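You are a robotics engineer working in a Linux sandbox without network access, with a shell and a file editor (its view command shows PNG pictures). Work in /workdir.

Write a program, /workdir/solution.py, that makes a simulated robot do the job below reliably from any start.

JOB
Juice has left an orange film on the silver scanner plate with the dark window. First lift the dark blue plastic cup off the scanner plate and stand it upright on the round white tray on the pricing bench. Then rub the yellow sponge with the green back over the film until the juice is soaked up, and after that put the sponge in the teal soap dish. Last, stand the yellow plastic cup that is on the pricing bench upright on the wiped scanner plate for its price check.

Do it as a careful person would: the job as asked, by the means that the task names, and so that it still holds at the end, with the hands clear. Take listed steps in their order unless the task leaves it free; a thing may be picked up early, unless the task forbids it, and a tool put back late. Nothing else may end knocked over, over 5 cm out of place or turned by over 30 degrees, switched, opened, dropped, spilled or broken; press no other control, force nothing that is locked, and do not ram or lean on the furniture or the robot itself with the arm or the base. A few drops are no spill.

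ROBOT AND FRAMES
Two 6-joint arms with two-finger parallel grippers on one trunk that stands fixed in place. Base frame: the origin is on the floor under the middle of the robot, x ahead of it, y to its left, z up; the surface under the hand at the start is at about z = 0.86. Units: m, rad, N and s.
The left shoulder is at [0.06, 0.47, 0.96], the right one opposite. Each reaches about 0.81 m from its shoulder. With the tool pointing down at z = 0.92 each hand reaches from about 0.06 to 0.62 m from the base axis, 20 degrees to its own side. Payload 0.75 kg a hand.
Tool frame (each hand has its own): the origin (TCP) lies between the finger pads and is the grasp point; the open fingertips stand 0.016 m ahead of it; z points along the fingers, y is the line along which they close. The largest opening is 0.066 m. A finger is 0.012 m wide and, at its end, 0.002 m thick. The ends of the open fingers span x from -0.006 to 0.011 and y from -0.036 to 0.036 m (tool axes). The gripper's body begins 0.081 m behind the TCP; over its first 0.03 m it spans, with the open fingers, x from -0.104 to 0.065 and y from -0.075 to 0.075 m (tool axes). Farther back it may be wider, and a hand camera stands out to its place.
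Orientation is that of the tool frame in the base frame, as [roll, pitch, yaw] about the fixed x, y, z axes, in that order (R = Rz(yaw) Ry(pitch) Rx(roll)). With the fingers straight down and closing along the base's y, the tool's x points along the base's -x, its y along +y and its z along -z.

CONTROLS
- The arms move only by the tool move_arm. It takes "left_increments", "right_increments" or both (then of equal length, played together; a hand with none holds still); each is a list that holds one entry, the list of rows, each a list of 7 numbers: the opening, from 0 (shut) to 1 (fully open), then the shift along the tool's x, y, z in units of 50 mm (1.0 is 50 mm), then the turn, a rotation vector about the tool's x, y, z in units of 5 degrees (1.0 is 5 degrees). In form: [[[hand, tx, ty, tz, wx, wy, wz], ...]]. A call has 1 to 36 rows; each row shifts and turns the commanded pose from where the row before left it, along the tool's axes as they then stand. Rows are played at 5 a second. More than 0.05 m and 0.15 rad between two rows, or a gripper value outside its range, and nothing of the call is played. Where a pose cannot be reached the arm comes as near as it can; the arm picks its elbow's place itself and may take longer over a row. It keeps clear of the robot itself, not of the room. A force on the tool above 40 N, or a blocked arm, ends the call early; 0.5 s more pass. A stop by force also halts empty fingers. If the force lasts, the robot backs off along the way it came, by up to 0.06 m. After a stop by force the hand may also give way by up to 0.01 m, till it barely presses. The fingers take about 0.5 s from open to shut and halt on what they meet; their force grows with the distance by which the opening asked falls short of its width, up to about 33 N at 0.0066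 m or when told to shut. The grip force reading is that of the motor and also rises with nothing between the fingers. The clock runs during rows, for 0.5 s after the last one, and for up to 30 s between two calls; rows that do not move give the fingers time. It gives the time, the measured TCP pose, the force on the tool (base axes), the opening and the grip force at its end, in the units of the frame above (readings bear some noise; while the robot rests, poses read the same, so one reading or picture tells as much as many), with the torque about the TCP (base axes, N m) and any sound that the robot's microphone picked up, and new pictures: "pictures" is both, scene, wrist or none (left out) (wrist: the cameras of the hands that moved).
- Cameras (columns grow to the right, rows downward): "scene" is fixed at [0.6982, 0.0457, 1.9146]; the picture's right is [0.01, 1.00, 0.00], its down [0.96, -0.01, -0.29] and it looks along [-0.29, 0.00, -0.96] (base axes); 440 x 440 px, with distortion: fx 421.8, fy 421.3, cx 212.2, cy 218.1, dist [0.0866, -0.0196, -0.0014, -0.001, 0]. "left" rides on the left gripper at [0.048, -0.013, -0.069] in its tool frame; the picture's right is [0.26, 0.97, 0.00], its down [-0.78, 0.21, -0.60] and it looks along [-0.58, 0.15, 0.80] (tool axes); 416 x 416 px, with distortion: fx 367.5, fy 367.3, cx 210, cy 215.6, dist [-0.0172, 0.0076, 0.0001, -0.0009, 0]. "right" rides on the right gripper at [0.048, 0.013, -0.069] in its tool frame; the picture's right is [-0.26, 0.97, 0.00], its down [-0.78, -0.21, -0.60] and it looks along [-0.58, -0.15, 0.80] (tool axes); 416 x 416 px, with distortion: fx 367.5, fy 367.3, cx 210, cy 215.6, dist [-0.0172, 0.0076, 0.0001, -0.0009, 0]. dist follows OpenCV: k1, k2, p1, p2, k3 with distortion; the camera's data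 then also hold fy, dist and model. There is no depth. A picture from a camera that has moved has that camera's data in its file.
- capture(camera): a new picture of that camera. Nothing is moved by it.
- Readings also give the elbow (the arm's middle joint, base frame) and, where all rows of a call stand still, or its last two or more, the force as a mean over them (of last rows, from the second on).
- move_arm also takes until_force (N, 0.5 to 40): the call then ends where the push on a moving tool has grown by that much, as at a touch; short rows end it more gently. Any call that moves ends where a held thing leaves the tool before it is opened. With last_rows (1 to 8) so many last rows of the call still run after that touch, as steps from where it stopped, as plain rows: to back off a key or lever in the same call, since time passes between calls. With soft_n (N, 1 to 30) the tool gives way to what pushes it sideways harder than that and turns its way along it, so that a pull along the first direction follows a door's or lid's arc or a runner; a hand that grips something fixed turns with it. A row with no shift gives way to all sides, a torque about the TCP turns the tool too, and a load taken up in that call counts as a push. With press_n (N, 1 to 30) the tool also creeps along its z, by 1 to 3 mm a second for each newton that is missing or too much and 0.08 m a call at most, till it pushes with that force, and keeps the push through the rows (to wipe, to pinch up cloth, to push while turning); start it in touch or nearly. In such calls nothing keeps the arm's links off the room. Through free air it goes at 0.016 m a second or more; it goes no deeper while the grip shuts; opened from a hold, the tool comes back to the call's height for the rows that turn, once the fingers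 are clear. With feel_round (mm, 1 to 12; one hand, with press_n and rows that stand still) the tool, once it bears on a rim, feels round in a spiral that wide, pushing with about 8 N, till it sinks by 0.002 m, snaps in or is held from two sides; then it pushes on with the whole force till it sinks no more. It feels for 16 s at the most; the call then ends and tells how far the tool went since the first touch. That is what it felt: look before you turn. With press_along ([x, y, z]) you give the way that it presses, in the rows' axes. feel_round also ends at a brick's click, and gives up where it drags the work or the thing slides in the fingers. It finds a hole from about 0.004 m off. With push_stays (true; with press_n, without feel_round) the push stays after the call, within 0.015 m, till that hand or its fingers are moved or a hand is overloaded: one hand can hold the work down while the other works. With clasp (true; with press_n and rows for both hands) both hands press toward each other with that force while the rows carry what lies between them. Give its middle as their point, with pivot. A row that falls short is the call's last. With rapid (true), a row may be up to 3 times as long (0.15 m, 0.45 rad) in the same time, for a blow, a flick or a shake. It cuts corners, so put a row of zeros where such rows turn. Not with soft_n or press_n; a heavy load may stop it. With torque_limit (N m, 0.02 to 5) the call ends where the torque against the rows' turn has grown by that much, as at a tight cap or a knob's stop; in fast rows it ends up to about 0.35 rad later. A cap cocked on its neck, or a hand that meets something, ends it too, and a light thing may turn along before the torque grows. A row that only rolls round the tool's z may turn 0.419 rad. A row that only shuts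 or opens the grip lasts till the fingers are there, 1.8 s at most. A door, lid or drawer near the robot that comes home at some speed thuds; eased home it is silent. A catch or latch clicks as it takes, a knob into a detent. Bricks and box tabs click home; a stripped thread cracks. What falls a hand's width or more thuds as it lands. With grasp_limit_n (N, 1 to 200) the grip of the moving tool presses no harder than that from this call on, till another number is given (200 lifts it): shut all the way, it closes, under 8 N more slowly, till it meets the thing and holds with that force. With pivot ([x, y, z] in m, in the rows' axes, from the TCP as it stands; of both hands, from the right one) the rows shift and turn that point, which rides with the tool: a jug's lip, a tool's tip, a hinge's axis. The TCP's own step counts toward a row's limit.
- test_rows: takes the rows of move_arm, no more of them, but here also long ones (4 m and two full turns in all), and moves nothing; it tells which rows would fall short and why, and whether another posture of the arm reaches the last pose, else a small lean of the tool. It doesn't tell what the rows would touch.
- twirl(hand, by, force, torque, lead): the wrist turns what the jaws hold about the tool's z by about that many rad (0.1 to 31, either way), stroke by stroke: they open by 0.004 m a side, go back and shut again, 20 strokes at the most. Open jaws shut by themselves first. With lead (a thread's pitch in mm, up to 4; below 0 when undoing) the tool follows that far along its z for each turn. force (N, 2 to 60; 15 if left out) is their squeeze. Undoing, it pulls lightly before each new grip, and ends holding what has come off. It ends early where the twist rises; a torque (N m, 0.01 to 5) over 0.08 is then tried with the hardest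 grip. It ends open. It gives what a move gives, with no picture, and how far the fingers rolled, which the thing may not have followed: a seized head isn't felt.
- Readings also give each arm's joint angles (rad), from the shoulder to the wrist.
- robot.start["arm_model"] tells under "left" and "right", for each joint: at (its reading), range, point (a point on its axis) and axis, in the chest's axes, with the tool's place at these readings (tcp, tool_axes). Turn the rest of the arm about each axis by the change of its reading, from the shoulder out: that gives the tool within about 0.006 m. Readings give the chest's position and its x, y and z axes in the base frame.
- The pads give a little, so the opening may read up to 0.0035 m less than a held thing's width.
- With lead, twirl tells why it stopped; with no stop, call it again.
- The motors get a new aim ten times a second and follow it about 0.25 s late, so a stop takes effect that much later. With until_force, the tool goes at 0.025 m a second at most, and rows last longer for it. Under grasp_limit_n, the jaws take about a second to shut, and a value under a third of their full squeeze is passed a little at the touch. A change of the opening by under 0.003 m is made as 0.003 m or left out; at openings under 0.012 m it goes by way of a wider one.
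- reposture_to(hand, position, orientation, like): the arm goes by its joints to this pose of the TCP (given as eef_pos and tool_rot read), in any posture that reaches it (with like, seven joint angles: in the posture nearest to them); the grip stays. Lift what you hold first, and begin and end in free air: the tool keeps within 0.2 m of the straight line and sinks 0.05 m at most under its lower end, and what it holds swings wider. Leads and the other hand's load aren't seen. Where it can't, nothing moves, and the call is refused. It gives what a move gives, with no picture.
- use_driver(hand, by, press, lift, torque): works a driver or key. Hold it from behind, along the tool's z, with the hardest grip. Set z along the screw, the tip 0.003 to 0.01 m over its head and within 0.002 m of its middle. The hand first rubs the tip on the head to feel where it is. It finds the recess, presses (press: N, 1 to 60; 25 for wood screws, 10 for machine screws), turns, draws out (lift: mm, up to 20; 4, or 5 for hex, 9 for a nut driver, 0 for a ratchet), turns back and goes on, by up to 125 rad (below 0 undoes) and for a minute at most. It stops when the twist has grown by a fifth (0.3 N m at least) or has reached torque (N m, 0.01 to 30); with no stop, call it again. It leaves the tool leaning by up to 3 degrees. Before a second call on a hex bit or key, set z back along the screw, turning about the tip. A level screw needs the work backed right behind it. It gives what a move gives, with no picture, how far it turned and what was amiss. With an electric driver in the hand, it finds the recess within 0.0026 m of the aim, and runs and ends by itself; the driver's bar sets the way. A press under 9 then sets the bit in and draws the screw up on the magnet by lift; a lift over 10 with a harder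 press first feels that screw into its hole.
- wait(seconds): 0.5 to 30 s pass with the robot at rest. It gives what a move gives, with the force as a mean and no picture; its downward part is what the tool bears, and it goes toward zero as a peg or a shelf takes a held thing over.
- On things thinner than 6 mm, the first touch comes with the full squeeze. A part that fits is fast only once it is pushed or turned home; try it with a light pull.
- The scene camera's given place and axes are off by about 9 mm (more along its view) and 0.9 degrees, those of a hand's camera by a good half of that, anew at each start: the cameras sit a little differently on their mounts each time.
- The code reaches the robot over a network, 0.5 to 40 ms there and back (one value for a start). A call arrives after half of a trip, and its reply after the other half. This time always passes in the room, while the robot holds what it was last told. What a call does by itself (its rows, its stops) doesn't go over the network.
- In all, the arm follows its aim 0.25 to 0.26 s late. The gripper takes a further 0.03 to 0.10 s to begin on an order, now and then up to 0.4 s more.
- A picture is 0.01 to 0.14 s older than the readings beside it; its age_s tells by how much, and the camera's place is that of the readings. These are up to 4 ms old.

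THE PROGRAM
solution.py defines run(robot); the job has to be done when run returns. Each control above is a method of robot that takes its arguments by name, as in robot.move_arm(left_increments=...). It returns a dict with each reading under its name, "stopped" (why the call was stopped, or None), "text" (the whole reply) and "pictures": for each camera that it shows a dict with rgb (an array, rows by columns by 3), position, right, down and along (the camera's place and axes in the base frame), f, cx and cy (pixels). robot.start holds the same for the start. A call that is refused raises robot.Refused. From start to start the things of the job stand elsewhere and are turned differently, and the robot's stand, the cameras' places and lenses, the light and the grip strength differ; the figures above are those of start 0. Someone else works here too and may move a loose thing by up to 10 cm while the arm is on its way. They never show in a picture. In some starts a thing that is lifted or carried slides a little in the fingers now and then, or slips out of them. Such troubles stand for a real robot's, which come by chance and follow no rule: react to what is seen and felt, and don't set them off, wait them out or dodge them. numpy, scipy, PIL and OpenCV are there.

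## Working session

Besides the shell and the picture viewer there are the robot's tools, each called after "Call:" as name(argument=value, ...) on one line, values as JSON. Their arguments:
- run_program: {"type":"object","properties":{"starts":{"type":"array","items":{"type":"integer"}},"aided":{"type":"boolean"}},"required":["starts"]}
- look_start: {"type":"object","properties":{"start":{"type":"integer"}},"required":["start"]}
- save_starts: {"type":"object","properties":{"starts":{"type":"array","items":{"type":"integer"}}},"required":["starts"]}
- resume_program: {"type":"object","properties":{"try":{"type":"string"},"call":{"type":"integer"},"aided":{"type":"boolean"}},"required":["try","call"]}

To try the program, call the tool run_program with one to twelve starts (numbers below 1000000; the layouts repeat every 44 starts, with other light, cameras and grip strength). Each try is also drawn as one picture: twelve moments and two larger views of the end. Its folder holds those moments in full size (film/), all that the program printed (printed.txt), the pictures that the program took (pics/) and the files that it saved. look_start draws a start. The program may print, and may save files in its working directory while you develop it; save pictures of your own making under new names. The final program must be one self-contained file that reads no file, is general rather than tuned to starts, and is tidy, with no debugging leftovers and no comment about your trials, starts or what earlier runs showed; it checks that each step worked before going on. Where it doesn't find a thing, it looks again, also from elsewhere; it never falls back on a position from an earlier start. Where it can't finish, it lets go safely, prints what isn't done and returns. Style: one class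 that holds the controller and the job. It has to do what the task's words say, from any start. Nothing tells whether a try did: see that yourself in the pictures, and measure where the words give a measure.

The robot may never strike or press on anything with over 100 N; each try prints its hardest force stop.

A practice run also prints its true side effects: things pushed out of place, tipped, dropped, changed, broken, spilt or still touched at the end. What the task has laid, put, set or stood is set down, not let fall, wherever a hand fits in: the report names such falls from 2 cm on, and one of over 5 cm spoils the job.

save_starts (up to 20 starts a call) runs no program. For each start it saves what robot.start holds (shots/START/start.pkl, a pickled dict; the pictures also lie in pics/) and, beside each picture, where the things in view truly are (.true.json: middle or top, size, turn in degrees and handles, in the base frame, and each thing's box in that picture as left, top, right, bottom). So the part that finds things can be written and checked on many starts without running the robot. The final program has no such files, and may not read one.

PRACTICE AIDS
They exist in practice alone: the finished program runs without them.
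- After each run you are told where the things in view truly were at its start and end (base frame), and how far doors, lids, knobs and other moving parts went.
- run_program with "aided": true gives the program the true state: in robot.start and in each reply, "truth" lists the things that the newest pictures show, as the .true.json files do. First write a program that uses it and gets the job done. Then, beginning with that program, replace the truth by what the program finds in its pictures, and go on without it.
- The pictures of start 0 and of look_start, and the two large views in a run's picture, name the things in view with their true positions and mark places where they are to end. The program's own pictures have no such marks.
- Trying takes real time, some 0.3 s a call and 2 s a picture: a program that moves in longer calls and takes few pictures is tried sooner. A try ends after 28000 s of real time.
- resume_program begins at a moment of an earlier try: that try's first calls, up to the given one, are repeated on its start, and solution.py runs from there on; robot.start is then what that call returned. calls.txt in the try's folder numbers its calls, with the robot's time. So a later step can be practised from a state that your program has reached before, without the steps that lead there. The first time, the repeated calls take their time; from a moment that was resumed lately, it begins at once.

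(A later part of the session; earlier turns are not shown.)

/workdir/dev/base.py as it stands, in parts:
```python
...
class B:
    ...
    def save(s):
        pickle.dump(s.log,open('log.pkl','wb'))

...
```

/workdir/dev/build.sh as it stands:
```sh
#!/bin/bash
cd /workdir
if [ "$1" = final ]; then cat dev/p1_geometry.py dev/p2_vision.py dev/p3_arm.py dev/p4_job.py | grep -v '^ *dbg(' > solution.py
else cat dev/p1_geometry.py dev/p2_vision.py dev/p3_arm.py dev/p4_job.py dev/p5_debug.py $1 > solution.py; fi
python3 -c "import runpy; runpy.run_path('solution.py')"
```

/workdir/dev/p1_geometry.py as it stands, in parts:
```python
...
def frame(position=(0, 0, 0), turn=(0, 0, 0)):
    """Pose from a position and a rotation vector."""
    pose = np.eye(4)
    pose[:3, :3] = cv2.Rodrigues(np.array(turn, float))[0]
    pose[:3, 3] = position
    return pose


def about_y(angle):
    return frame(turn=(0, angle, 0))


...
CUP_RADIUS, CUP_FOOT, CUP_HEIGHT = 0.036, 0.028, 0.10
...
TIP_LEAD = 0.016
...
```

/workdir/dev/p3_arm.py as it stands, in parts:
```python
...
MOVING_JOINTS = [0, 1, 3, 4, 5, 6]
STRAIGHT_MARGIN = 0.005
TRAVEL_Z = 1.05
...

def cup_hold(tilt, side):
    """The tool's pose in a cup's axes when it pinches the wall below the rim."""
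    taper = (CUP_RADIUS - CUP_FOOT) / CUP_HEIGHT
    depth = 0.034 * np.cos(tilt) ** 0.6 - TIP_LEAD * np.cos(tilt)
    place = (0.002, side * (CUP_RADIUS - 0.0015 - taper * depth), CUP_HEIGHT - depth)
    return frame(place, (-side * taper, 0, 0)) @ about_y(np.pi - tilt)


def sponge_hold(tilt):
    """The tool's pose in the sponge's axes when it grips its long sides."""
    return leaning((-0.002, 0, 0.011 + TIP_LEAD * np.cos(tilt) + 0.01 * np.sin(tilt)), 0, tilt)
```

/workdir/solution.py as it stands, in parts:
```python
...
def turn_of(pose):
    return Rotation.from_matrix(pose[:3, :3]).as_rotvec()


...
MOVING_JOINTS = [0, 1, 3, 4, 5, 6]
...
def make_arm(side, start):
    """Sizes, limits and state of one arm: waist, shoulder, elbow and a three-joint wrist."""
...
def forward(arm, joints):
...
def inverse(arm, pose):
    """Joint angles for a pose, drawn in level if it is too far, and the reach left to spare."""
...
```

```bash
cd /workdir; cat dev/p4_job.py
```

```text
# ---------------------------------------------------------------- controller and job

class ScannerJob:
    """Moves the arms, keeps track of the things and does the four steps in order.

    A RuntimeError means that an attempt has gone wrong; the step then looks anew and retries.
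    """

    def __init__(self, robot):
        self.robot = robot
        self.reading = robot.start
        self.arms = [make_arm(side, robot.start) for side in ("left", "right")]
        for arm in self.arms:
            camera = camera_pose(robot.start["pictures"][arm.side])
            arm.mount = arm.told_mount = np.linalg.inv(forward(arm, arm.command)) @ camera
        self.scene_camera = camera_pose(robot.start["pictures"]["scene"])
        self.bench_colours = {}
        self.things = {}
        self.plate = None

    # ------------------------------------------------------------ moving

    def read_joints(self, arm):
        return np.array(self.reading[f"{arm.side}_joint angles"])[MOVING_JOINTS] * arm.signs

    def tool(self, arm):
        """Where the tool truly is."""
        return forward(arm, self.read_joints(arm) + arm.offsets)

    def aimed(self, arm):
        """Where the tool was last meant to be."""
        return forward(arm, arm.aim + arm.offsets)

    def width(self, arm):
        return self.reading[f"{arm.side}_gripper_width"]

    def play(self, arm, commands, **options):
        """Send joint commands as rows; raises if the robot ends them early."""
        rows, pose = [], forward(arm, arm.command)
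        for command in commands:
            for following in line(pose, forward(arm, command), 0.036):
                change = np.linalg.inv(pose) @ following
                rows.append(np.r_[arm.opening, change[:3, 3] / 0.05,
                                  np.degrees(turn_of(change)) / 5].tolist())
                pose = following
        arm.command = commands[-1]
        for first in range(0, len(rows), 36):
            options[f"{arm.side}_increments"] = [rows[first:first + 36]]
            self.reading = self.robot.move_arm(**options)
            if self.reading["stopped"] or "out of reach" in self.reading["text"]:
                arm.command = arm.aim = self.read_joints(arm)
                arm.sense, arm.trim = np.zeros(6), np.zeros(6)
                raise RuntimeError(f"{arm.side} arm: {self.reading['stopped'] or 'out of reach'}")

    def follow(self, arm, poses):
        """Move through poses, leading each joint by what its friction holds back."""
        commands, turned_at = [], self.read_joints(arm)
        for pose in poses:
            aim = inverse(arm, pose)[0] - arm.offsets
            moving = np.abs(aim - turned_at) > 0.003
            arm.sense = np.where(moving, np.sign(aim - turned_at), arm.sense)
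            turned_at = np.where(moving, aim, turned_at)
            arm.trim = arm.trim * np.exp(-2 * np.abs(aim - arm.aim).max())
            arm.aim = aim
            commands.append(aim + arm.trim - friction_lag(arm, aim, arm.sense))
        self.play(arm, commands + commands[-1:])
        dbg('follow', self, arm, len(poses))

    def settle(self, arm, sideways, otherwise):
        """Trim the command until the tool is this near its aim, along its y and otherwise."""
        for _ in range(4):
            miss = (np.linalg.inv(self.aimed(arm)) @ self.tool(arm))[:3, 3]
            if np.all(np.abs(miss) < (otherwise, sideways, otherwise)):
                return
            error = arm.aim - self.read_joints(arm)
            error[np.abs(error) < 0.0012] = 0
            arm.sense = np.clip(arm.sense + np.sign(error), -1, 1)
            arm.trim = np.clip(arm.trim + error, -0.03, 0.03)
            self.play(arm, [arm.aim + arm.trim - friction_lag(arm, arm.aim, arm.sense)] * 2)
            dbg('settle', self, arm, 0)

    def slide(self, arm, goal, step=0.012):
        self.follow(arm, line(self.aimed(arm), goal, step))

    def relax(self, arm):
        """Stop pushing: aim at the place where the tool has come to rest."""
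        arm.aim, arm.sense, arm.trim = self.read_joints(arm), np.zeros(6), np.zeros(6)
        self.play(arm, [arm.aim - friction_lag(arm, arm.aim, arm.sense)])

    def set_opening(self, arm, opening, **options):
        arm.opening = opening
        self.play(arm, [arm.command] * 2, **options)
        dbg('open', self, arm, opening)

    def others(self, *names):
        return {name: pose for name, pose in self.things.items() if name not in names}

    def travel(self, arm, goal):
        """Rise, swing over and come down to the goal, clear of the things on the way."""
        start, height, step = self.aimed(arm), TRAVEL_Z, 0.026
        if arm.load:
            step = 0.016
            load = apply(np.linalg.inv(arm.load.hold), SHAPES[arm.load.name] * (1, 1, 0))
            points, obstacles = np.vstack([HAND_POINTS, load]), self.others(arm.load.name)
            for height in max(start[2, 3], goal[2, 3]) + np.arange(0, 0.14, 0.01):
                way = swing(arm, at_height(start, height), at_height(goal, height), step)
                if clearance(np.vstack([apply(pose, points) for pose in way]), obstacles) > 0.02:
                    break
        up, over = (at_height(pose, max(height, pose[2, 3])) for pose in (start, goal))
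        self.follow(arm, line(start, up, 0.02) + swing(arm, up, over, step) + line(over, goal, 0.016))

    def park(self, arm):
        """Take the hand out to its side, where it hides nothing."""
        heading = np.sign(arm.shoulder[1]) * 0.9
        spot = apply(level(*arm.shoulder[:2], TRAVEL_Z + 0.02, heading), (0.26, 0, 0))
        if gap(self.aimed(arm), frame(spot)) > 0.03:
            self.travel(arm, leaning(spot, heading, 0.1))

    # ------------------------------------------------------------ seeing

    def look(self, arm=None):
        """A new view from an arm's hand camera, or from the scene camera."""
        camera = arm.side if arm else "scene"
        picture = self.robot.capture(camera=camera)["pictures"][camera]
        if camera not in self.bench_colours:
            self.bench_colours[camera] = measure_bench_colour(picture)
        pose = self.tool(arm) @ arm.mount if arm else self.scene_camera
        view = make_view(picture, pose, self.bench_colours[camera])
        for shown in [arm] if arm else self.arms:
            for part in self.robot_parts(shown, whole=arm is None):
                view.robot |= silhouette(view, part)
        view.robot = grown(view.robot, 4 if arm else 2)
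        dbg('view', camera, view, picture)
        return view

    def robot_parts(self, arm, whole):
        """Corner points of the convex parts of the fingers, or of the whole arm."""
        tool = self.tool(arm)
        finger = FINGER - (0, (FULL_OPENING - self.width(arm)) / 2, 0)
        parts = [apply(tool, finger), apply(tool, finger * (1, -1, 1))]
        if whole:
            girth = np.vstack([ring(0.04, -0.02, 8), ring(0.04, 0.02, 8)])
            chain = [*apply(tool, [(0, 0, -0.11), (0, 0, -arm.lengths[2])]),
                     self.reading[f"{arm.side}_elbow"], arm.shoulder]
            parts += [apply(tool, RAIL), apply(tool, SPINE)]
            parts += [np.vstack([girth + a, girth + b]) for a, b in zip(chain, chain[1:])]
        return parts

    def viewpoint(self, arm, target, slant):
        """A pose from which the hand camera sees a target, `slant` off the arm's own direction."""
        for heading in bearing(arm, target) + slant * np.array([1, 0.6, 0.3, 0]):
            for tilt in np.arange(-0.1, 0.8, 0.05):
                camera = leaning((0, 0, TRAVEL_Z), heading, tilt) @ arm.mount
                ray = camera[:3, 2] * (target[2, 3] - camera[2, 3]) / camera[2, 2]
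                x, y, _ = target[:3, 3] - camera[:3, 3] - ray
                pose = leaning((x, y, TRAVEL_Z), heading, tilt)
                if strain(arm, pose) < 1 and gap(pose, frame(arm.shoulder)) > 0.2:
                    return pose
        return None

    def views_of(self, arm, target, slants):
        """Views of a target from a hand camera, each from another side."""
        for slant in slants:
            pose = self.viewpoint(arm, target, slant)
            if pose is not None:
                self.travel(arm, pose)
                self.reading = self.robot.wait(seconds=0.5)
                yield self.look(arm)

    def nearest_arm(self, pose):
        return min(self.arms, key=lambda arm: gap(pose, frame(arm.shoulder)))

    def calibrate(self):
        """Find the plate, and from it and the fingers the errors of cameras and wrists."""
        for arm in self.arms:
            self.park(arm)
        view = self.look()
        self.plate = scan_bench(view, PLATE_MARKS[::3], PLATE_Z, np.radians(np.arange(-90, 90, 5)))
        overhead = match_plate(view, self.plate)
        if overhead is None:
            raise RuntimeError("the scanner plate was not found")
        for arm in self.arms:
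            arm.finger_matches, arm.plate_matches = [], []
        for arm in self.arms:
            for view in self.views_of(arm, self.plate, (0.8, 0, -0.8, -0.4, 0.4)):
                fingers = match_fingers(view, arm.told_mount)
                if fingers:
                    arm.finger_matches.append(fingers)
                    if len(arm.finger_matches) == 1:
                        arm.mount = frame(fingers.change) @ arm.told_mount
                        view = self.look(arm)
                plate = match_plate(view, self.plate)
                dbg('cal', arm.side, fingers and fingers.share, plate and plate.share)
                if plate:
                    arm.plate_matches.append((self.read_joints(arm), plate))
                if arm.finger_matches and len(arm.plate_matches) >= 3:
                    break
            self.park(arm)
        self.adjust(overhead)

    def adjust(self, overhead):
        """Fit the plate's pose, the cameras' mounts and the joints' offsets to all matched edges."""
        per_arm = [0.02, 0.004, 0.004, 0.04, 0.04, 0.04] + [0.005] * 3 + [0.007] * 3
        spread = np.array([0.03, 0.03, 0.1] + [0.006, 0.006, 0.01] + [0.01] * 3 + per_arm * 2)
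        rough = self.plate

        def errors(change):
            self.plate = rough @ level(*change[:2], 0, change[2])
            self.scene_camera = nudged(overhead.view.pose, change[3:9])
            misses = [2 * edge_errors(overhead, np.linalg.inv(self.scene_camera) @ self.plate)]
            for arm, part in zip(self.arms, change[9:].reshape(2, -1)):
                arm.offsets, arm.mount = part[:6], nudged(arm.told_mount, part[6:])
                misses += [edge_errors(match, np.linalg.inv(arm.mount)) for match in arm.finger_matches]
                for joints, match in arm.plate_matches:
                    camera = forward(arm, joints + arm.offsets) @ arm.mount
                    misses.append(edge_errors(match, np.linalg.inv(camera) @ self.plate))
            return np.concatenate(misses)

        change = np.zeros(len(spread))
        for scale in (20, 1.5):
            change = least_squares(lambda c: np.r_[softened(errors(c), scale) / 3, c / spread],
                                   change, x_scale=spread, max_nfev=25).x
        miss = np.median(np.abs(errors(change)))
        dbg('adjust', miss, np.percentile(np.abs(errors(change)), 90), self.plate, np.round(change[3:] * 1e3).astype(int).tolist())
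        if miss > 1.5:
            raise RuntimeError("the views of the scanner plate do not agree")

    def survey(self):
        """Clear the view and find all the things anew."""
        for arm in self.arms:
            self.park(arm)
        view = self.look()
        for name in BULK:
            pose = find_thing(view, name)
            if pose is None:
                self.things.pop(name, None)
            else:
                self.things[name] = at_height(pose, BENCH_Z)
        for name in (BLUE_CUP, YELLOW_CUP, SPONGE):
            if name in self.things:
                self.things[name] = at_height(self.things[name], self.floor_under(self.things[name]))
        dbg('survey', self.things)

    def need(self, *names):
        for name in names:
            if name not in self.things:
                raise RuntimeError(f"the {name} was not found")

    def on_plate(self, pose, margin):
        local = np.linalg.inv(self.plate) @ pose
        return bool(np.all(np.abs(local[:2, 3]) < np.array(PLATE_SIZE) / 2 - margin))

    def floor_under(self, pose):
        if TRAY in self.things and gap(pose, self.things[TRAY]) < TRAY_RADIUS:
            return BENCH_Z + TRAY_FLOOR
        if DISH in self.things and gap(pose, self.things[DISH]) < DISH_WIDTH / 2:
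            return BENCH_Z + DISH_FLOOR
        return PLATE_Z if self.on_plate(pose, 0) else BENCH_Z

    # ------------------------------------------------------------ planning

    def cost(self, arm, poses, name):
        """How hard it is to take the given poses with, or at, the named thing."""
        worst = 0
        for pose in poses:
            worst = max(worst, strain(arm, pose))
            if worst == np.inf:
                return worst
        body = np.vstack([apply(pose, HAND_POINTS) for pose in poses])
        room = min(clearance(body, self.others(name)), body[:, 2].min() - BENCH_Z)
        return np.inf if room < 0.004 else worst + (max(0, 0.025 - room) / 0.01) ** 2

    def cheapest(self, arm, name, hold, places, lift):
        """(cost, pose) of the best of some (cost, pose) places for a thing in this hold."""
        return min(((extra + self.cost(arm, [raised(pose @ hold, lift), pose @ hold], name), pose)
                    for extra, pose in places), key=lambda choice: choice[0])

    def cup_turns(self, arm, pose, extra=0.0):
        """A cup's place with the headings from which an arm may come."""
        return [(extra, level(*pose[:3, 3], bearing(arm, pose) + slant))
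                for slant in np.radians(np.arange(-80, 81, 20))]

    def cup_places(self, arm, middle, farthest):
        """Places for a cup at a middle, or short of it as far as the arm needs."""
        toward = about_z(bearing(arm, middle))
        return [place for short in np.linspace(0, farthest, 5)
                for place in self.cup_turns(arm, frame(-short * toward[:3, 0]) @ middle,
                                            (short / 0.035) ** 2)]

    def plan_cup(self, name, middle, farthest):
        plans = []
        for arm, tilt, side in product(self.arms, np.radians(np.arange(15, 61, 5)), (1, -1)):
            hold = cup_hold(tilt, side)
            pick_cost, pick = self.cheapest(arm, name, hold, self.cup_turns(arm, self.things[name]), 0.05)
            if pick_cost < np.inf:
                place_cost, _ = self.cheapest(arm, name, hold, self.cup_places(arm, middle, farthest), 0.05)
                plans.append((pick_cost + place_cost + (tilt / 0.6) ** 3, arm, hold, pick))
                dbg('cand', plans[-1][0], arm.side, np.degrees(tilt), side, np.degrees(yaw_of(pick) - bearing(arm, pick)))
        cost, *plan = min(plans, key=lambda plan: plan[0], default=(np.inf,))
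        if cost == np.inf:
            raise RuntimeError(f"no hand can take the {name} to its place")
        return plan

    # ------------------------------------------------------------ cups

    def sight(self, arm, name, expected):
        """The thing's pose as the hand camera sees it; raises if it is not where expected."""
        pose = find_thing(self.look(arm), name, expected)
        if pose is None or gap(pose, expected) > 0.015:
            raise RuntimeError(f"the {name} is no longer where it was")
        yaw = yaw_of(expected)
        if name == SPONGE:
            yaw += wrap(yaw_of(pose) - yaw, np.pi)
        return level(*pose[:3, 3], yaw)

    def move_cup(self, name, middle, farthest):
        arm, hold, cup = self.plan_cup(name, middle, farthest)
        self.travel(arm, cup @ frame((-0.05, 0, 0.06)) @ hold)
        cup = self.sight(arm, name, cup)
        arm.opening = 0.55
        self.slide(arm, raised(cup @ hold, 0.045))
        self.settle(arm, 0.004, 0.006)
        cup = self.sight(arm, name, cup)
        self.slide(arm, cup @ hold)
        self.settle(arm, 0.002, 0.003)
        self.look(arm)
        self.set_opening(arm, 0.0, grasp_limit_n=CUP_GRIP)
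        arm.load = SimpleNamespace(name=name, hold=np.linalg.inv(cup) @ self.tool(arm))
        self.look(arm)
        self.slide(arm, raised(cup @ hold, 0.03))
        self.look(arm)
        _, place = self.cheapest(arm, name, hold, self.cup_places(arm, middle, farthest), 0.05)
        self.travel(arm, raised(place @ hold, 0.05 if name == BLUE_CUP else 0.03))
        self.look(arm)
        self.look()
        self.slide(arm, raised(place @ arm.load.hold, -0.008), 0.007)
        self.look(arm)
        self.relax(arm)
        self.set_opening(arm, 0.45)
        arm.load = None
        self.slide(arm, raised(self.aimed(arm), 0.05))
        arm.opening = 1.0
        self.look(arm)

    # ------------------------------------------------------------ sponge

    def strokes(self, film, heading):
        """Poses of the sponge that rub it from side to side over the film."""
        axes = level(*apply(self.plate, film.mean(axis=0)), heading)
        local = apply(np.linalg.inv(axes) @ self.plate, film)
        (near, right, _), (far, left, _) = local.min(axis=0), local.max(axis=0)
        inset = min(0.02, (far - near) / 2)
        rows = np.linspace(near + inset, far - inset, 2)
        return [axes @ frame((x, y, 0)) for x in rows for y in (right, left, right)]

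    def best_strokes(self, arm, hold, film):
        choices = [self.strokes(film, bearing(arm, self.plate) + slant)
                   for slant in np.radians(np.arange(-75, 76, 15))]
        return min(((self.cost(arm, [pose @ hold for pose in poses], SPONGE), poses)
                    for poses in choices), key=lambda choice: choice[0])

    def sponge_turns(self, pose):
        return [(0, pose), (0, pose @ about_z(np.pi))]

    def plan_sponge(self, film):
        plans = []
        for arm, tilt in product(self.arms, np.radians(np.arange(0, 46, 5))):
            hold = sponge_hold(tilt)
            pick_cost, pick = self.cheapest(arm, SPONGE, hold, self.sponge_turns(self.things[SPONGE]), 0.05)
            place_cost, _ = self.cheapest(arm, SPONGE, hold, self.sponge_turns(raised(self.things[DISH], DISH_FLOOR)), 0.04)
            rub_cost, _ = self.best_strokes(arm, hold, film)
            plans.append((pick_cost + place_cost + rub_cost + (tilt / 0.6) ** 3, arm, hold, pick))
            dbg('cand', plans[-1][0], arm.side, np.degrees(tilt), pick_cost, place_cost, rub_cost)
        cost, *plan = min(plans, key=lambda plan: plan[0])
        if cost == np.inf:
            raise RuntimeError("no hand can take the sponge to its place")
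        return plan

    def wipe(self):
        arm = self.nearest_arm(self.plate)
        film = np.vstack([find_film(view, self.plate)[0] for view in self.views_of(arm, self.plate, (0,))])
        dbg('film', len(film), film.min(axis=0), film.max(axis=0))
        looker = arm
        arm, hold, sponge = self.plan_sponge(film)
        if looker is not arm:
            self.park(looker)
        self.travel(arm, sponge @ frame((-0.04, 0, 0.07)) @ hold)
        sponge = self.sight(arm, SPONGE, sponge)
        self.slide(arm, raised(sponge @ hold, 0.045))
        self.slide(arm, raised(sponge @ hold, 0.03), 0.005)
        sponge = self.sight(arm, SPONGE, sponge)
        self.slide(arm, raised(sponge @ hold, 0.026), 0.005)
        self.settle(arm, 0.001, 0.003)
        self.look(arm)
        self.slide(arm, sponge @ hold, 0.005)
        self.settle(arm, 0.003, 0.003)
        self.look(arm)
        self.set_opening(arm, 0.0, grasp_limit_n=SPONGE_GRIP)
        arm.load = SimpleNamespace(name=SPONGE, hold=hold)
        self.look(arm)
        self.slide(arm, raised(sponge @ hold, 0.03))
        self.look(arm)
        _, poses = self.best_strokes(arm, hold, film)
        for press in (0.006, 0.012, 0.02):
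            self.travel(arm, raised(poses[0] @ hold, 0.025))
            self.slide(arm, raised(poses[0] @ hold, -press), 0.007)
            self.look(arm)
            for pose in poses[1:]:
                self.slide(arm, raised(pose @ hold, -press))
            self.look(arm)
            self.slide(arm, raised(poses[-1] @ hold, 0.03))
            self.travel(arm, raised(sponge @ hold, 0.03))
            dbg('film', len(find_film(self.look(), self.plate)[0]))
        _, place = self.cheapest(arm, SPONGE, hold, self.sponge_turns(raised(self.things[DISH], DISH_FLOOR)), 0.04)
        self.travel(arm, raised(place @ hold, 0.04))
        self.settle(arm, 0.002, 0.003)
        self.look(arm)
        self.look()
        self.slide(arm, raised(place @ hold, -0.005), 0.007)
        self.relax(arm)
        self.look(arm)
        self.set_opening(arm, 1.0)
        arm.load = None
        self.slide(arm, raised(self.aimed(arm), 0.05), 0.007)
        self.look(arm)
        for view in self.views_of(arm, self.plate, (0,)):
            dbg('film', len(find_film(view, self.plate)[0]))

    def run(self):
        self.calibrate()
        self.survey()
        self.move_cup(BLUE_CUP, raised(self.things[TRAY], TRAY_FLOOR), 0.055)
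        self.survey()
        self.wipe()
        self.survey()
        self.move_cup(YELLOW_CUP, self.plate, 0.07)
        self.survey()


CUP_GRIP, SPONGE_GRIP = 18, 18


def run(robot):
    ScannerJob(robot).run()
```

```bash
cd /workdir; ls runs/005_start0; tail -45 runs/005_start0/log.txt | cut -c1-400; tail -5 runs/005_start0/calls.txt | cut -c1-600; cat dev/show.py
```

```text
calls.txt
film
film.png
log.txt
pics
printed.txt
solution.py
views.pkl
25 78s cal right 0.815 None
26 83s follow r 22 (254 79 1054 y19) e[-0.3 0.3 4.4] r0.2 F[-4 -28 -10] w66.0/0
28 84s view #8 right 
28 84s cal right 0.833 0.375
29 87s follow r 7 (305 60 1051 y23) e[-0.4 0.7 1.3] r0.2 F[11 32 10] w66.0/0
31 88s view #9 right 
31 88s cal right 0.833 0.361
34 104s follow r 72 (220 -673 1062 y-52) e[-1.5 -1.0 -8.0] r2.0 F[8 -8 3] w66.0/0
34 104s adjust 0.2 0.524 (659 155 862 y0) [2 0 -21 -5 9 -5 5 -1 -1 4 13 37 -1 1 -3 -4 2 0 3 1 0 23 -38 -32 0 0 2 1 3 3]
35 104s view #10 scene 
35 104s find blue cup [0.97] (563 107 860 y5)
35 104s find yellow cup [0.97] (581 358 860 y-3)
35 104s find sponge [0.95 0.23 0.24 0.23 0.05 0.04 0.06] (282 180 860 y84)
35 104s find soap dish [0.94] (316 336 860 y23)
35 104s survey bl(563 107 862 y5) ye(581 358 860 y-3) sp(282 180 860 y84) so(316 336 860 y23) tr(334 -186 860 y-0)
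      plan [2.13 left 40 1 0]
37 116s follow l 46 (543 162 1008 y-36) e[0.1 -0.3 2.5] r0.2 F[3 -2 7] w66.0/0
38 116s view #11 left 
38 116s find blue cup [0.99] (561 108 863 y-35)
39 118s follow l 5 (580 135 989 y-36) e[-2.6 -0.5 -2.2] r0.2 F[-20 12 -5] w36.1/0
40 118s view #12 left 
40 118s find blue cup [0.98] (561 108 863 y-34)
41 119s follow l 4 (582 131 949 y-36) e[1.4 -2.4 2.8] r0.4 F[4 -3 8] w36.1/0
42 120s settle l 0 (583 135 946 y-36) e[-0.1 1.5 -0.7] r0.3 F[4 -2 8] w36.1/0
43 120s view #13 left pl(562 106 914 t4)
44 122s open l 0.0 (582 135 945 y-35) e[-0.4 0.6 -1.9] r0.5 F[-10 7 3] w8.5/20
45 122s view #14 left pl(561 109 915 t7)
46 124s follow l 3 (581 135 971 y-36) e[-1.9 0.4 -5.8] r1.0 F[-1 0 -10] w7.6/17
47 124s view #15 left pl(561 109 940 t7)
49 133s follow l 40 (356 -151 996 y-47) e[0.4 1.7 -3.1] r1.0 F[-13 35 -9] w7.6/17
50 133s view #16 left pl(330 -173 964 t8)
51 133s view #17 scene 
52 134s TEXT stopped in row 3 (left hand): the force on the tool passed its limit at 40 N (the readings are from after the stop); the commanded pose is now the measured one [stops so far: 1, the hardest at 40 N stopped in row 3 (left hand): the force on the tool passed its limit at 40 N (the readings are from after the stop); the commanded pose is now the measured one]
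lace @ arm.load.hold, -0.008), 0.007)
    ~~~~~~~~~~^^^^^^^^^^^^^^^^^^^^^^^^^^^^^^^^^^^^^^^^^^^^^^^^^^^
  File "solution.py", line 641, in slide
    self.follow(arm, line(self.aimed(arm), goal, step))
    ~~~~~~~~~~~^^^^^^^^^^^^^^^^^^^^^^^^^^^^^^^^^^^^^^^^
  File "solution.py", line 624, in follow
    self.play(arm, commands + commands[-1:])
    ~~~~~~~~~^^^^^^^^^^^^^^^^^^^^^^^^^^^^^^^
  File "solution.py", line 611, in play
    raise RuntimeError(f"{arm.side} arm: {self.reading['stopped'] or 'out of reach'}")
RuntimeError: left arm: stopped in row 3 (left hand): the force on the tool passed its limit at 40 N (the readings are from after the stop); the commanded pose is now the measured one

48 131.6 s move_arm
49 133.2 s move_arm
50 133.2 s capture
51 133.2 s capture
52 134.3 s move_arm
"""usage: show.py RUN out.png cols size idx...  (views by number from views.pkl; robot mask outlined)"""
import sys,pickle,cv2,numpy as np
run,out,cols,sz=sys.argv[1],sys.argv[2],int(sys.argv[3]),int(sys.argv[4]); T=[]; C={}
for a in sys.argv[5:]:
    r,i=a.split(':') if ':' in a else (run,a)
    if r not in C: C[r]=pickle.load(open(f'runs/{r}/views.pkl','rb'))
    v=C[r][int(i)]; im=v['pic']['rgb'][...,::-1].copy()
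    m=np.unpackbits(v['robot'])[:im.shape[0]*im.shape[1]].reshape(im.shape[:2])
    cv2.drawContours(im,cv2.findContours(m,cv2.RETR_LIST,1)[0],-1,(0,0,255),1)
    im=cv2.resize(im,(sz,sz),interpolation=cv2.INTER_AREA); cv2.putText(im,a,(3,14),0,.5,(255,0,255),1); T.append(im)
while len(T)%cols: T.append(T[0]*0)
cv2.imwrite(out,np.vstack([np.hstack(T[i:i+cols]) for i in range(0,len(T),cols)]))
```

```bash
cd /workdir; python3 dev/show.py 005_start0 /tmp/a1.png 4 360 10 11 12 13 14 15 16 17; head -25 runs/005_start0/log.txt | cut -c1-200
```

```text
1 8s follow l 35 (223 674 1067 y51) e[0.7 -0.8 -3.1] r1.1 F[9 10 8] w66.0/0
3 22s follow r 66 (222 -675 1062 y-52) e[1.2 -0.8 -8.2] r1.7 F[9 -9 4] w66.0/0
4 22s keys [stopped text taken truth pictures]
4 22s view #0 scene pl(564 103 912 t0) ro(331 -190 876 t0) sp(283 178 876 top892) so(316 335 872 t0) pl(583 353 910 t0)
6 36s follow l 57 (464 106 1050 y-2) e[0.4 0.9 0.3] r0.4 F[-23 23 -15] w66.0/0
8 36s view #1 left 
9 36s view #2 left 
9 36s cal left 0.963 0.507
10 40s follow l 13 (500 181 1046 y-29) e[1.9 0.2 -3.7] r0.6 F[21 -14 6] w66.0/0
12 41s view #3 left 
12 41s cal left 0.981 0.562
13 46s follow l 20 (562 312 1048 y-75) e[-1.8 0.0 -2.1] r0.8 F[16 -4 4] w66.0/0
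15 48s view #4 left 
15 48s cal left 1 0.611
17 58s follow l 43 (221 675 1066 y52) e[0.9 1.4 -3.6] r0.9 F[9 11 6] w66.0/0
19 67s follow r 42 (588 -317 1050 y92) e[-1.7 0.1 0.5] r1.1 F[-28 -3 -9] w66.0/0
21 68s view #5 right 
22 68s view #6 right 
22 68s cal right 0.815 0.618
23 77s follow r 35 (419 -25 1052 y46) e[-1.4 -0.5 1.6] r0.1 F[19 23 8] w66.0/0
25 78s view #7 right 
25 78s cal right 0.815 None
26 83s follow r 22 (254 79 1054 y19) e[-0.3 0.3 4.4] r0.2 F[-4 -28 -10] w66.0/0
28 84s view #8 right 
28 84s cal right 0.833 0.375
```

View /tmp/a1.png

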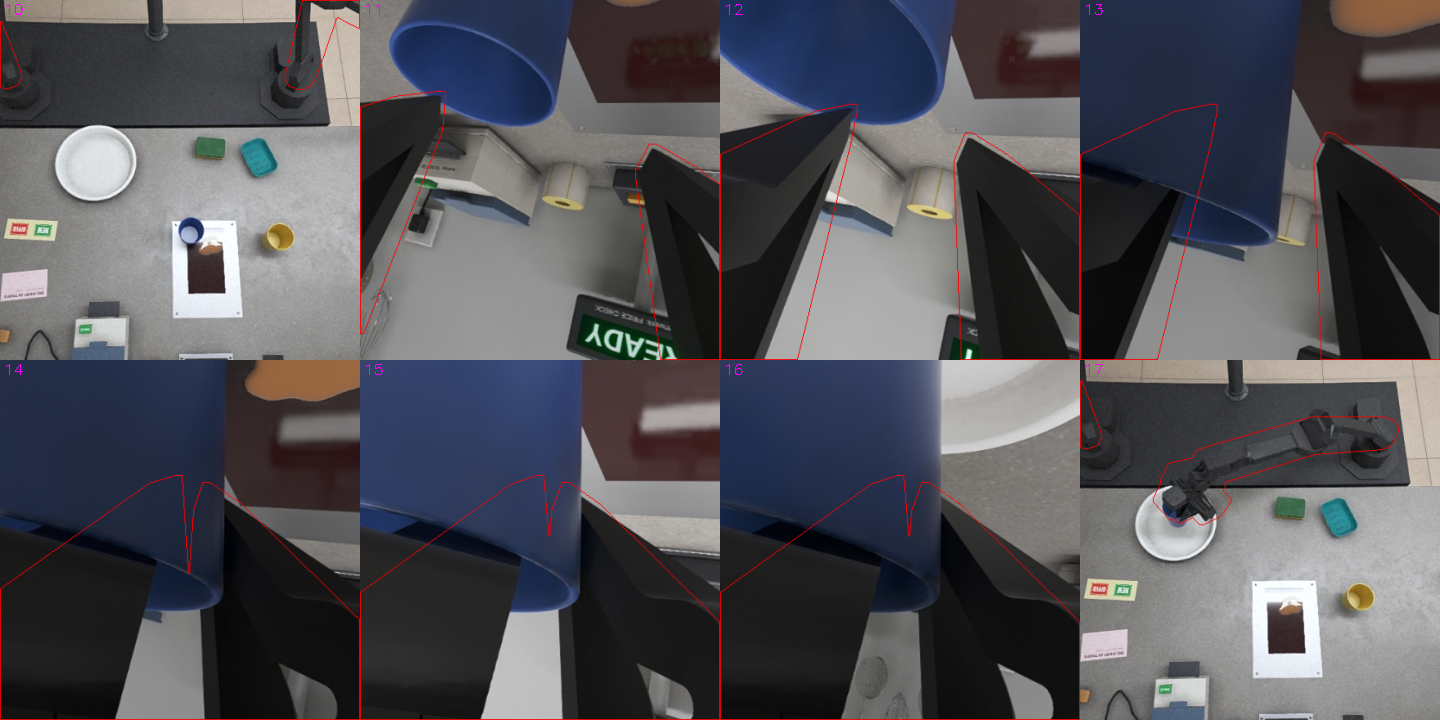

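```bash
cd /workdir; ls runs/004_start0 runs/003_start0; sed -n 1,200p dev/e2.py | head -70; grep -n "pickle" dev/base.py
```

```text
runs/003_start0:
calls.txt
film
film.png
log.pkl
pics
printed.txt
solution.py

runs/004_start0:
calls.txt
film
film.png
log.pkl
pics
printed.txt
solution.py
def run(robot):
    b=B(robot); D=np.radians
    rng=np.random.default_rng(int(abs(robot.start['left_eef_pos'][0])*1e4))
    try:
        for h,s in(('left',1),('right',-1)):
            print(fk(h,joints(b.st,h))[0]-b.pose(h)[0])
            b.move(h,b.cmd[h][0]*[1,1,0]+[0,0,1.1])
            jmove(b,h,np.array([.27,.55*s,1.08]),toolR(D(15*s),0),tag='park',pictures='both',still=1)
            for g in (.7,.4,.15,1): b.move(h,grip=g,still=2,tag='g%s'%g,pictures='wrist')
        T=b.things(); get=lambda n:[t for t in T if t['name']==n]
        plate=np.array(get('scanner plate')[0]['top'])
        for h,s,n in(('left',1,12),('right',-1,6)):
            k=0
            for _ in range(20000):
                az0=np.arctan2(*(plate-SH[h])[1::-1])
                R=toolR(az0+rng.uniform(-1.3,1.3),rng.uniform(-.1,.55))@Rx(rng.uniform(-.3,.3))
                d=R@[-.58,.15*s,.8]; p=plate-d*rng.uniform(.25,.42)
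                q=ik(h,p,R)
                if p[2]<1.03 or q is None or q[4]<.5: continue
                jmove(b,h,p,R,tag='plate',pictures='wrist',still=2); k+=1
                if k==n: break
            if h=='left':
                def look(c,az,tilt,offs,tag):
                    R=toolR(az,tilt); P=[c+Rz(az)@o for o in offs]; up=np.r_[P[0][:2],1.04]
                    if any(ik(h,p,R) is None or ik(h,p,R)[4]<.25 for p in P+[up]): print('skip',tag); return
                    jmove(b,h,up,R)
                    for p in P: b.move(h,p,R,tag=tag,pictures='wrist',still=2,step=.02)
                    b.move(h,up,R)
                for t in get('plastic cup'):
                    c=np.array(t['centre']); az=np.arctan2(*(c-SH[h])[1::-1])
                    look(c,az,rng.uniform(.5,.85),[[-.11,.01,.1],[-.05,.03,.09]],'cup')
                for t in get('sponge')+get('soap dish'):
                    c=np.array(t['centre']); az=np.arctan2(*(c-SH[h])[1::-1])
                    if 'corners' in t: kk=np.array(t['corners']); y=np.arctan2(*(kk[0]-kk[3])[1::-1]) if np.linalg.norm((kk[0]-kk[3])[:2])>.075 else np.arctan2(*(kk[0]-kk[1])[1::-1])
                    else: y=D(t['yaw'])
                    y=az+(y-az+np.pi/2)%np.pi-np.pi/2
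                    look(c,y,rng.uniform(0,.5),[[-.05,0,.1],[-.01,0,.06]],t['name'])
            jmove(b,h,np.array([.27,.55*s,1.08]),toolR(D(15*s),0),tag='park2')
    finally: b.save()
1:import numpy as np, pickle, cv2
49:        pickle.dump(s.log,open('log.pkl','wb'))
```

```bash
cd /workdir; cat > /tmp/fr.py <<'E'
import pickle,glob,runpy,numpy as np
S=runpy.run_path('solution.py'); globals().update(S)
L=pickle.load(open('runs/004_start0/log.pkl','rb'))
print(len(L), L[3].keys() if isinstance(L[3],dict) else type(L[3]))
E
python3 /tmp/fr.py; sed -n 1,50p dev/base.py
```

```text
8 <class 'tuple'>
import numpy as np, pickle, cv2
from scipy.spatial.transform import Rotation as Rot, Slerp

def toolR(az, tilt):
    """fingers lean by tilt from straight down toward the heading az"""
    c, s = np.cos(az), np.sin(az)
    z = np.array([c*np.sin(tilt), s*np.sin(tilt), -np.cos(tilt)])
    y = np.array([-s, c, 0.])
    return np.column_stack([np.cross(y, z), y, z])
SH={'left':np.array([.06,.47,.96]),'right':np.array([.06,-.47,.96])}
class B:
    def __init__(s, robot):
        s.r=robot; s.st=robot.start; s.log=[('start',robot.start,None)]
        s.cmd={h:s.pose(h) for h in SH}; s.grip={h:1. for h in SH}
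        s.truth=robot.start.get('truth')
    def pose(s,h):
        return np.array(s.st[h+'_eef_pos']), Rot.from_euler('xyz',s.st[h+'_tool_rot']).as_matrix()
    def rows(s,h,way,grip,step,turn=.12):
        p,R=s.cmd[h]; out=[]
        for q,Q in way:
            q=np.array(q,float)
            w=Rot.from_matrix(R.T@Q).as_rotvec()
            n=max(1,int(np.ceil(max(np.linalg.norm(q-p)/step,np.linalg.norm(w)/turn))))
            d=(q-p)/n; dR=Rot.from_rotvec(w/n).as_matrix()
            for i in range(n):
                out.append([grip,*(R.T@d/.05),*(np.degrees(w/n)/5)]); R=R@dR
            p=q
        s.cmd[h]=(p,R)
        return [[float(x) for x in r] for r in out]
    def move(s,h,p=None,R=None,grip=None,step=.03,tag='',still=0,way=None,**kw):
        if grip is not None: s.grip[h]=grip
        if way is None: way=[(s.cmd[h][0] if p is None else p, s.cmd[h][1] if R is None else R)]
        rows=s.rows(h,way,s.grip[h],step)+[[s.grip[h],0,0,0,0,0,0]]*still
        pics=kw.pop('pictures','none')
        while rows:
            s.st=s.r.move_arm(**{h+'_increments':[rows[:36]]},pictures=pics if len(rows)<=36 else 'none',**kw); rows=rows[36:]
            if s.st['stopped']: break
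        s.note(h,tag)
        return s.st
    def note(s,h,tag):
        if s.st.get('truth'): s.truth=s.st['truth']
        p,R=s.pose(h)
        s.log.append((tag,s.st,(h,s.cmd[h])))
        print(tag,h[0],'t=%.1f'%s.st['clock'],'p',p,'err',np.round((p-s.cmd[h][0])*1e3,1),'rot',np.round(np.degrees(Rot.from_matrix(s.cmd[h][1].T@R).as_rotvec()),1),'F',s.st[h+'_ft_force'],'w',s.st[h+'_gripper_width'],s.st[h+'_finger_force'],s.st['stopped'] or '')
    def things(s):
        t=s.truth
        return t['things'] if isinstance(t,dict) else t
    def save(s):
        pickle.dump(s.log,open('log.pkl','wb'))
```

```bash
cd /workdir; cat > /tmp/fr.py <<'E'
import pickle,glob,runpy,numpy as np
S=runpy.run_path('solution.py'); globals().update(S)
np.set_printoptions(precision=2,suppress=True,linewidth=200)
def jac(arm,q):
    T=forward(arm,q); J=np.zeros((6,6))
    for i in range(6):
        d=q.copy(); d[i]+=1e-5; U=forward(arm,d)
        J[:3,i]=(U[:3,3]-T[:3,3])/1e-5; J[3:,i]=turn_of(U@np.linalg.inv(T))/1e-5
    return J
D=[]
for f in sorted(glob.glob('runs/00[34]_*/log.pkl')):
    L=pickle.load(open(f,'rb')); st=L[0][1]
    arms={s:make_arm(s,st) for s in('left','right')}; last={}
    for tag,r,c in L[1:]:
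        h=c[0]; arm=arms[h]; q=np.array(r[h+'_joint angles'])[MOVING_JOINTS]*arm.signs
        W=np.r_[r[h+'_ft_force'],r[h+'_ft_torque']]; tau=jac(arm,q).T@W
        P=np.eye(4);P[:3,3],P[:3,:3]=c[1]; qc=inverse(arm,P)[0]
        reach=np.linalg.norm(forward(arm,q)[:2,3]-arm.shoulder[:2])
        dq=q-last.get(h,q); last[h]=q
        if r['stopped'] or 'out of reach' in r['text']: 
            print(f,tag,r['stopped'],W); continue
        D.append(np.r_[q,dq,q-qc,tau,W,reach,q[2]-arm.crook])
D=np.array(D); np.save('/tmp/fr.npy',D); print(D.shape)
for j in range(6):
    for s in(1,-1):
        m=D[:,6+j]*s>0.02
        print(j,s,m.sum(),'tau',np.percentile(D[m,18+j],[5,25,50,75,95]),'lag',np.percentile(D[m,12+j]*1e3,[5,25,50,75,95]))
    print('  slope',np.polyfit(D[:,12+j],D[:,18+j],1),np.corrcoef(D[:,12+j],D[:,18+j])[0,1])
o=np.argsort(D[:,-1])
for d in D[o[:25]]: print('bend %.0f reach %.2f'%(np.degrees(d[-1]),d[-2]),'dq',d[[7,8,10]],'lag',d[[13,14,16]]*1e3,'tau',d[18:24],'F %.0f'%np.linalg.norm(d[24:27]))
E
python3 /tmp/fr.py
```

```text
runs/003_start0/log.pkl v6 None [-3.3   4.3   2.   -0.3  -0.2  -0.13]
runs/004_start0/log.pkl  None [ -7.3  -12.3   -6.7    0.2   -0.16  -0.05]
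runs/004_start11/log.pkl  None [ -6.1  -13.    -7.7    0.28  -0.16  -0.01]
runs/004_start8/log.pkl  None [ -5.7  -10.5   -4.3    0.33  -0.08   0.01]
(246, 32)
0 1 79 tau [-1.93 -1.12 -0.29 -0.04  0.97] lag [-6.32 -2.06  1.06  5.72 18.08]
0 -1 58 tau [-0.48  0.12  0.4   0.79  1.81] lag [-7.11  1.67  3.61  7.11 10.95]
  slope [ 1.46 -0.04] 0.06289929808429434
1 1 67 tau [-2.74  0.44  1.62  2.98  3.91] lag [-14.67 -10.48  -8.59  -4.22   4.77]
1 -1 76 tau [-1.5  -0.61 -0.1   0.07  2.83] lag [ 7.87 16.5  24.22 31.99 40.72]
  slope [-12.97   0.57] -0.18994809065628435
2 1 93 tau [-6.62 -5.32 -4.35 -3.49 -2.27] lag [-18.7  -10.34  -5.09  -0.92   4.29]
2 -1 61 tau [1.95 4.46 5.74 6.47 7.37] lag [-2.64  4.75 10.41 14.5  20.21]
  slope [81.72 -0.47] 0.34678632350393895
3 1 52 tau [-0.57 -0.13  0.02  0.11  0.27] lag [-22.46 -12.87  -6.61  -1.86  10.03]
3 -1 59 tau [-0.44 -0.16 -0.01  0.13  0.43] lag [-19.68  -9.37  -4.86   0.1    5.18]
  slope [ 2.16 -0.01] 0.19368203441791498
4 1 62 tau [-3.32 -2.38  2.96  4.75  5.96] lag [-9.72 -6.44 -3.78  0.3   5.98]
4 -1 86 tau [-4.96 -3.45 -1.97 -0.26  4.48] lag [-2.57  3.74  7.19  9.03 13.83]
  slope [-61.28  -0.08] -0.1894217112796026
5 1 76 tau [-0.08 -0.04 -0.02  0.02  0.05] lag [-7.29 -3.63  1.57  6.66 20.79]
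5 -1 64 tau [-0.06 -0.02  0.02  0.04  0.06] lag [-7.34  2.25  5.66 10.1  16.78]
  slope [ 0.02 -0.  ] 0.019883915585374373
bend 8 reach 0.50 dq [0. 0. 0.] lag [  49.53 -111.28   49.67] tau [ 0.17  2.18  3.38  0.08  3.61 -0.06] F 22
bend 18 reach 0.57 dq [ 0.04 -0.04 -0.05] lag [ 3.63 -2.64  5.09] tau [-0.46 -3.14 -3.93  0.02 -3.06  0.05] F 18
bend 18 reach 0.54 dq [ 0.74 -1.38  0.93] lag [-5.27 -0.05  0.35] tau [ 1.58  4.46  6.94 -0.07  6.25  0.05] F 35
bend 20 reach 0.57 dq [ 0.28 -0.11 -0.1 ] lag [-4.4  -1.24  6.94] tau [1.52 0.55 2.77 0.07 3.64 0.05] F 16
bend 20 reach 0.55 dq [ 0.03  0.04 -0.05] lag [-3.4   3.59  3.46] tau [-1.95  4.77  7.42  0.11  6.47 -0.09] F 36
bend 21 reach 0.52 dq [ 0.12 -0.21  0.25] lag [-5.2  14.48 -4.84] tau [-2.24  2.39  4.46  0.18  4.32 -0.08] F 25
bend 21 reach 0.52 dq [ 0.44 -0.83  0.29] lag [  6.11 -20.57  14.58] tau [0.8  1.01 2.45 0.15 2.44 0.03] F 13
bend 24 reach 0.54 dq [ 1.14 -1.32  0.13] lag [ 5.26 -1.16  1.75] tau [ 2.78  3.24  6.39 -0.55  6.08  0.04] F 34
bend 26 reach 0.58 dq [ 1.1  -1.29 -0.13] lag [-1.89  4.75  7.7 ] tau [ 1.29  3.06  6.17 -0.24  5.82  0.02] F 27
bend 26 reach 0.51 dq [ 0.18 -0.69  0.67] lag [-12.89  19.59  -9.16] tau [-1.2   4.39  7.53  0.25  6.02  0.01] F 35
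bend 30 reach 0.47 dq [ 0.04 -0.27  0.28] lag [-9.66  9.25 -6.36] tau [ 0.13 -2.75 -2.8   0.02 -1.22  0.05] F 11
bend 31 reach 0.53 dq [ 0.96 -1.2   0.04] lag [ -2.68  36.55 -20.69] tau [-1.15  3.23  6.44  0.13  5.28  0.03] F 28
bend 31 reach 0.53 dq [ 0.29 -0.5   0.27] lag [-2.96  5.47 -1.17] tau [-1.85  3.7   7.16  0.1   5.62 -0.02] F 31
bend 32 reach 0.64 dq [ 0.26 -0.46  0.17] lag [ 0.26 -5.27 10.91] tau [-1.06  4.    7.66 -0.14  5.98  0.  ] F 33
bend 32 reach 0.55 dq [-0.06  0.13 -0.16] lag [ 38.73 -10.34   6.96] tau [-2.94 -2.52 -7.17  0.22 -6.55 -0.01] F 35
bend 33 reach 0.54 dq [ 0.86 -1.16  0.59] lag [-7.68 15.8  -2.88] tau [-1.46  2.51  5.49  0.15  4.63 -0.02] F 23
bend 33 reach 0.50 dq [ 0.11 -0.25  0.22] lag [-1.73  9.56 -4.16] tau [-0.85  3.19  6.66 -0.05  5.18 -0.08] F 29
bend 33 reach 0.54 dq [ 0.41 -0.79  0.32] lag [-9.04  5.05 -1.86] tau [ 0.7   3.4   6.9  -0.08  5.34 -0.04] F 30
bend 34 reach 0.52 dq [ 0.24 -0.36  0.23] lag [ 7.02 -5.68  9.34] tau [ 1.73  2.99  6.28 -0.09  4.88  0.07] F 27
bend 36 reach 0.64 dq [ 0.27 -0.41  0.15] lag [-0.46  2.67  1.13] tau [-0.82  2.55  5.99 -0.04  4.64  0.04] F 25
bend 37 reach 0.53 dq [ 0.44 -0.71  0.47] lag [-10.37  17.44  -5.4 ] tau [-1.93  3.47  7.27  0.13  5.42 -0.07] F 30
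bend 38 reach 0.58 dq [ 0.13 -0.24  0.19] lag [2.01 5.63 4.84] tau [-1.75  3.2   6.59  0.42  4.94 -0.  ] F 27
bend 39 reach 0.51 dq [ 0.08 -0.32  0.31] lag [-8.15 10.46 -3.86] tau [ 1.98  3.09  6.97 -0.05  5.15 -0.03] F 29
bend 39 reach 0.55 dq [ 0.32 -0.49  0.21] lag [-7.73  8.84 -2.1 ] tau [ 0.94  3.09  6.89 -0.13  5.14  0.01] F 28
bend 40 reach 0.58 dq [ 0.03  0.16 -0.35] lag [ 6.67 -0.08  6.16] tau [-0.27 -3.04 -2.61 -0.41 -0.85 -0.04] F 8
```

```bash
cd /workdir; python3 - <<'E'
import re
p='dev/p3_arm.py'; s=open(p).read()
s=s.replace("STRAIGHT_MARGIN = 0.005","STRAIGHT_MARGIN = 0.025  # nearer to straight, the joints' friction reads as an overload")
a=s.index("def cup_hold"); b=s.index("def sponge_hold")
s=s[:a]+'''def cup_hold(tilt, side):
    """The tool's pose in a cup's axes when it pinches the wall below the rim.

    The leaning inner finger spans a chord of the wall, which is centred on the cup.
    """
    taper = (CUP_RADIUS - CUP_FOOT) / CUP_HEIGHT
    sin, cos, slope = np.sin(tilt), np.cos(tilt), np.tan(tilt + 0.1)
    dip = min(0.036, (0.042 - 0.014 * cos) / slope)
    chord = dip * slope + 0.014 * cos
    depth = dip - 0.011 * sin - TIP_LEAD * cos
    radius = CUP_RADIUS - taper * depth - 0.001 - chord ** 2 / (16 * CUP_RADIUS)
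    place = (chord / 2 - 0.003 * cos - TIP_LEAD * sin, side * radius, CUP_HEIGHT - depth)
    return frame(place, (-side * taper, 0, 0)) @ about_y(np.pi - tilt)


'''+s[b:]
open(p,'w').write(s)
E
dev/build.sh
```

```text
(no output)
```

Call:
run_program(starts=[0], aided=true)

```text
start 0: the program ran to its end; ended at 322 s after 144 calls; force stops 0; side effects: cup was dragged, not carried; picture: runs/006_start0/film.png
truly, at the start (base frame, m): plastic cup middle [0.564, 0.103, 0.912], turned -119.0 degrees; round tray middle [0.331, -0.19, 0.876], turned -7.0 degrees; sponge middle [0.283, 0.178, 0.876]; soap dish middle [0.316, 0.335, 0.872], turned -158.0 degrees; plastic cup middle [0.583, 0.353, 0.91], turned 96.0 degrees; scanner plate top [0.66, 0.15, 0.862], turned -90.0 degrees
truly, at the end (base frame, m): plastic cup middle [0.323, -0.17, 0.913], turned -132.0 degrees; round tray middle [0.331, -0.191, 0.876], turned -7.0 degrees; sponge middle [0.343, 0.299, 0.895]; soap dish middle [0.33, 0.314, 0.872], turned -163.0 degrees; plastic cup middle [0.656, 0.334, 0.91], turned 97.0 degrees; scanner plate top [0.66, 0.15, 0.862], turned -90.0 degrees; barcode scanner trigger middle [0.906, 0.325, 0.985], turned to -0.0 degrees (shut 0.0, open 12.0); barcode scanner middle [0.94, 0.325, 0.956], turned -90.0 degrees; lid middle [0.955, 0.5, 1.027], turned -80.0 degrees; tea towel middle [0.593, -0.7, 0.863], its own corners [[0.473, -0.863, 0.861], [0.478, -0.861, 0.863], [0.477, -0.854, 0.864], [0.478, -0.85, 0.866]], 27% lying open; glass storage jar middle [0.955, 0.5, 0.942], turned -80.0 degrees; price checker switch middle [0.925, 0.17, 0.9], turned to 12.0 degrees (shut -12.0, open 12.0)
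truly, parts that move: barcode scanner trigger turns from 0 (shut) to 12 (open) degrees: -0 at the start, -0 to -0 on the way, -0 at the end; price checker switch turns from -12 (shut) to 12 (open) degrees: 12 at the start, 12 to 12 on the way, 12 at the end; print key slides from 0 (shut) to 3 (open) mm: -0 at the start, -0 to -0 on the way, -0 at the end; printer lid turns from 0 (shut) to 95 (open) degrees: -0 at the start, -0 to -0 on the way, -0 at the end; clear key slides from 0 (shut) to 3 (open) mm: -0 at the start, -0 to -0 on the way, -0 at the end
CRASH RuntimeError('the yellow cup is no longer where it was')
```

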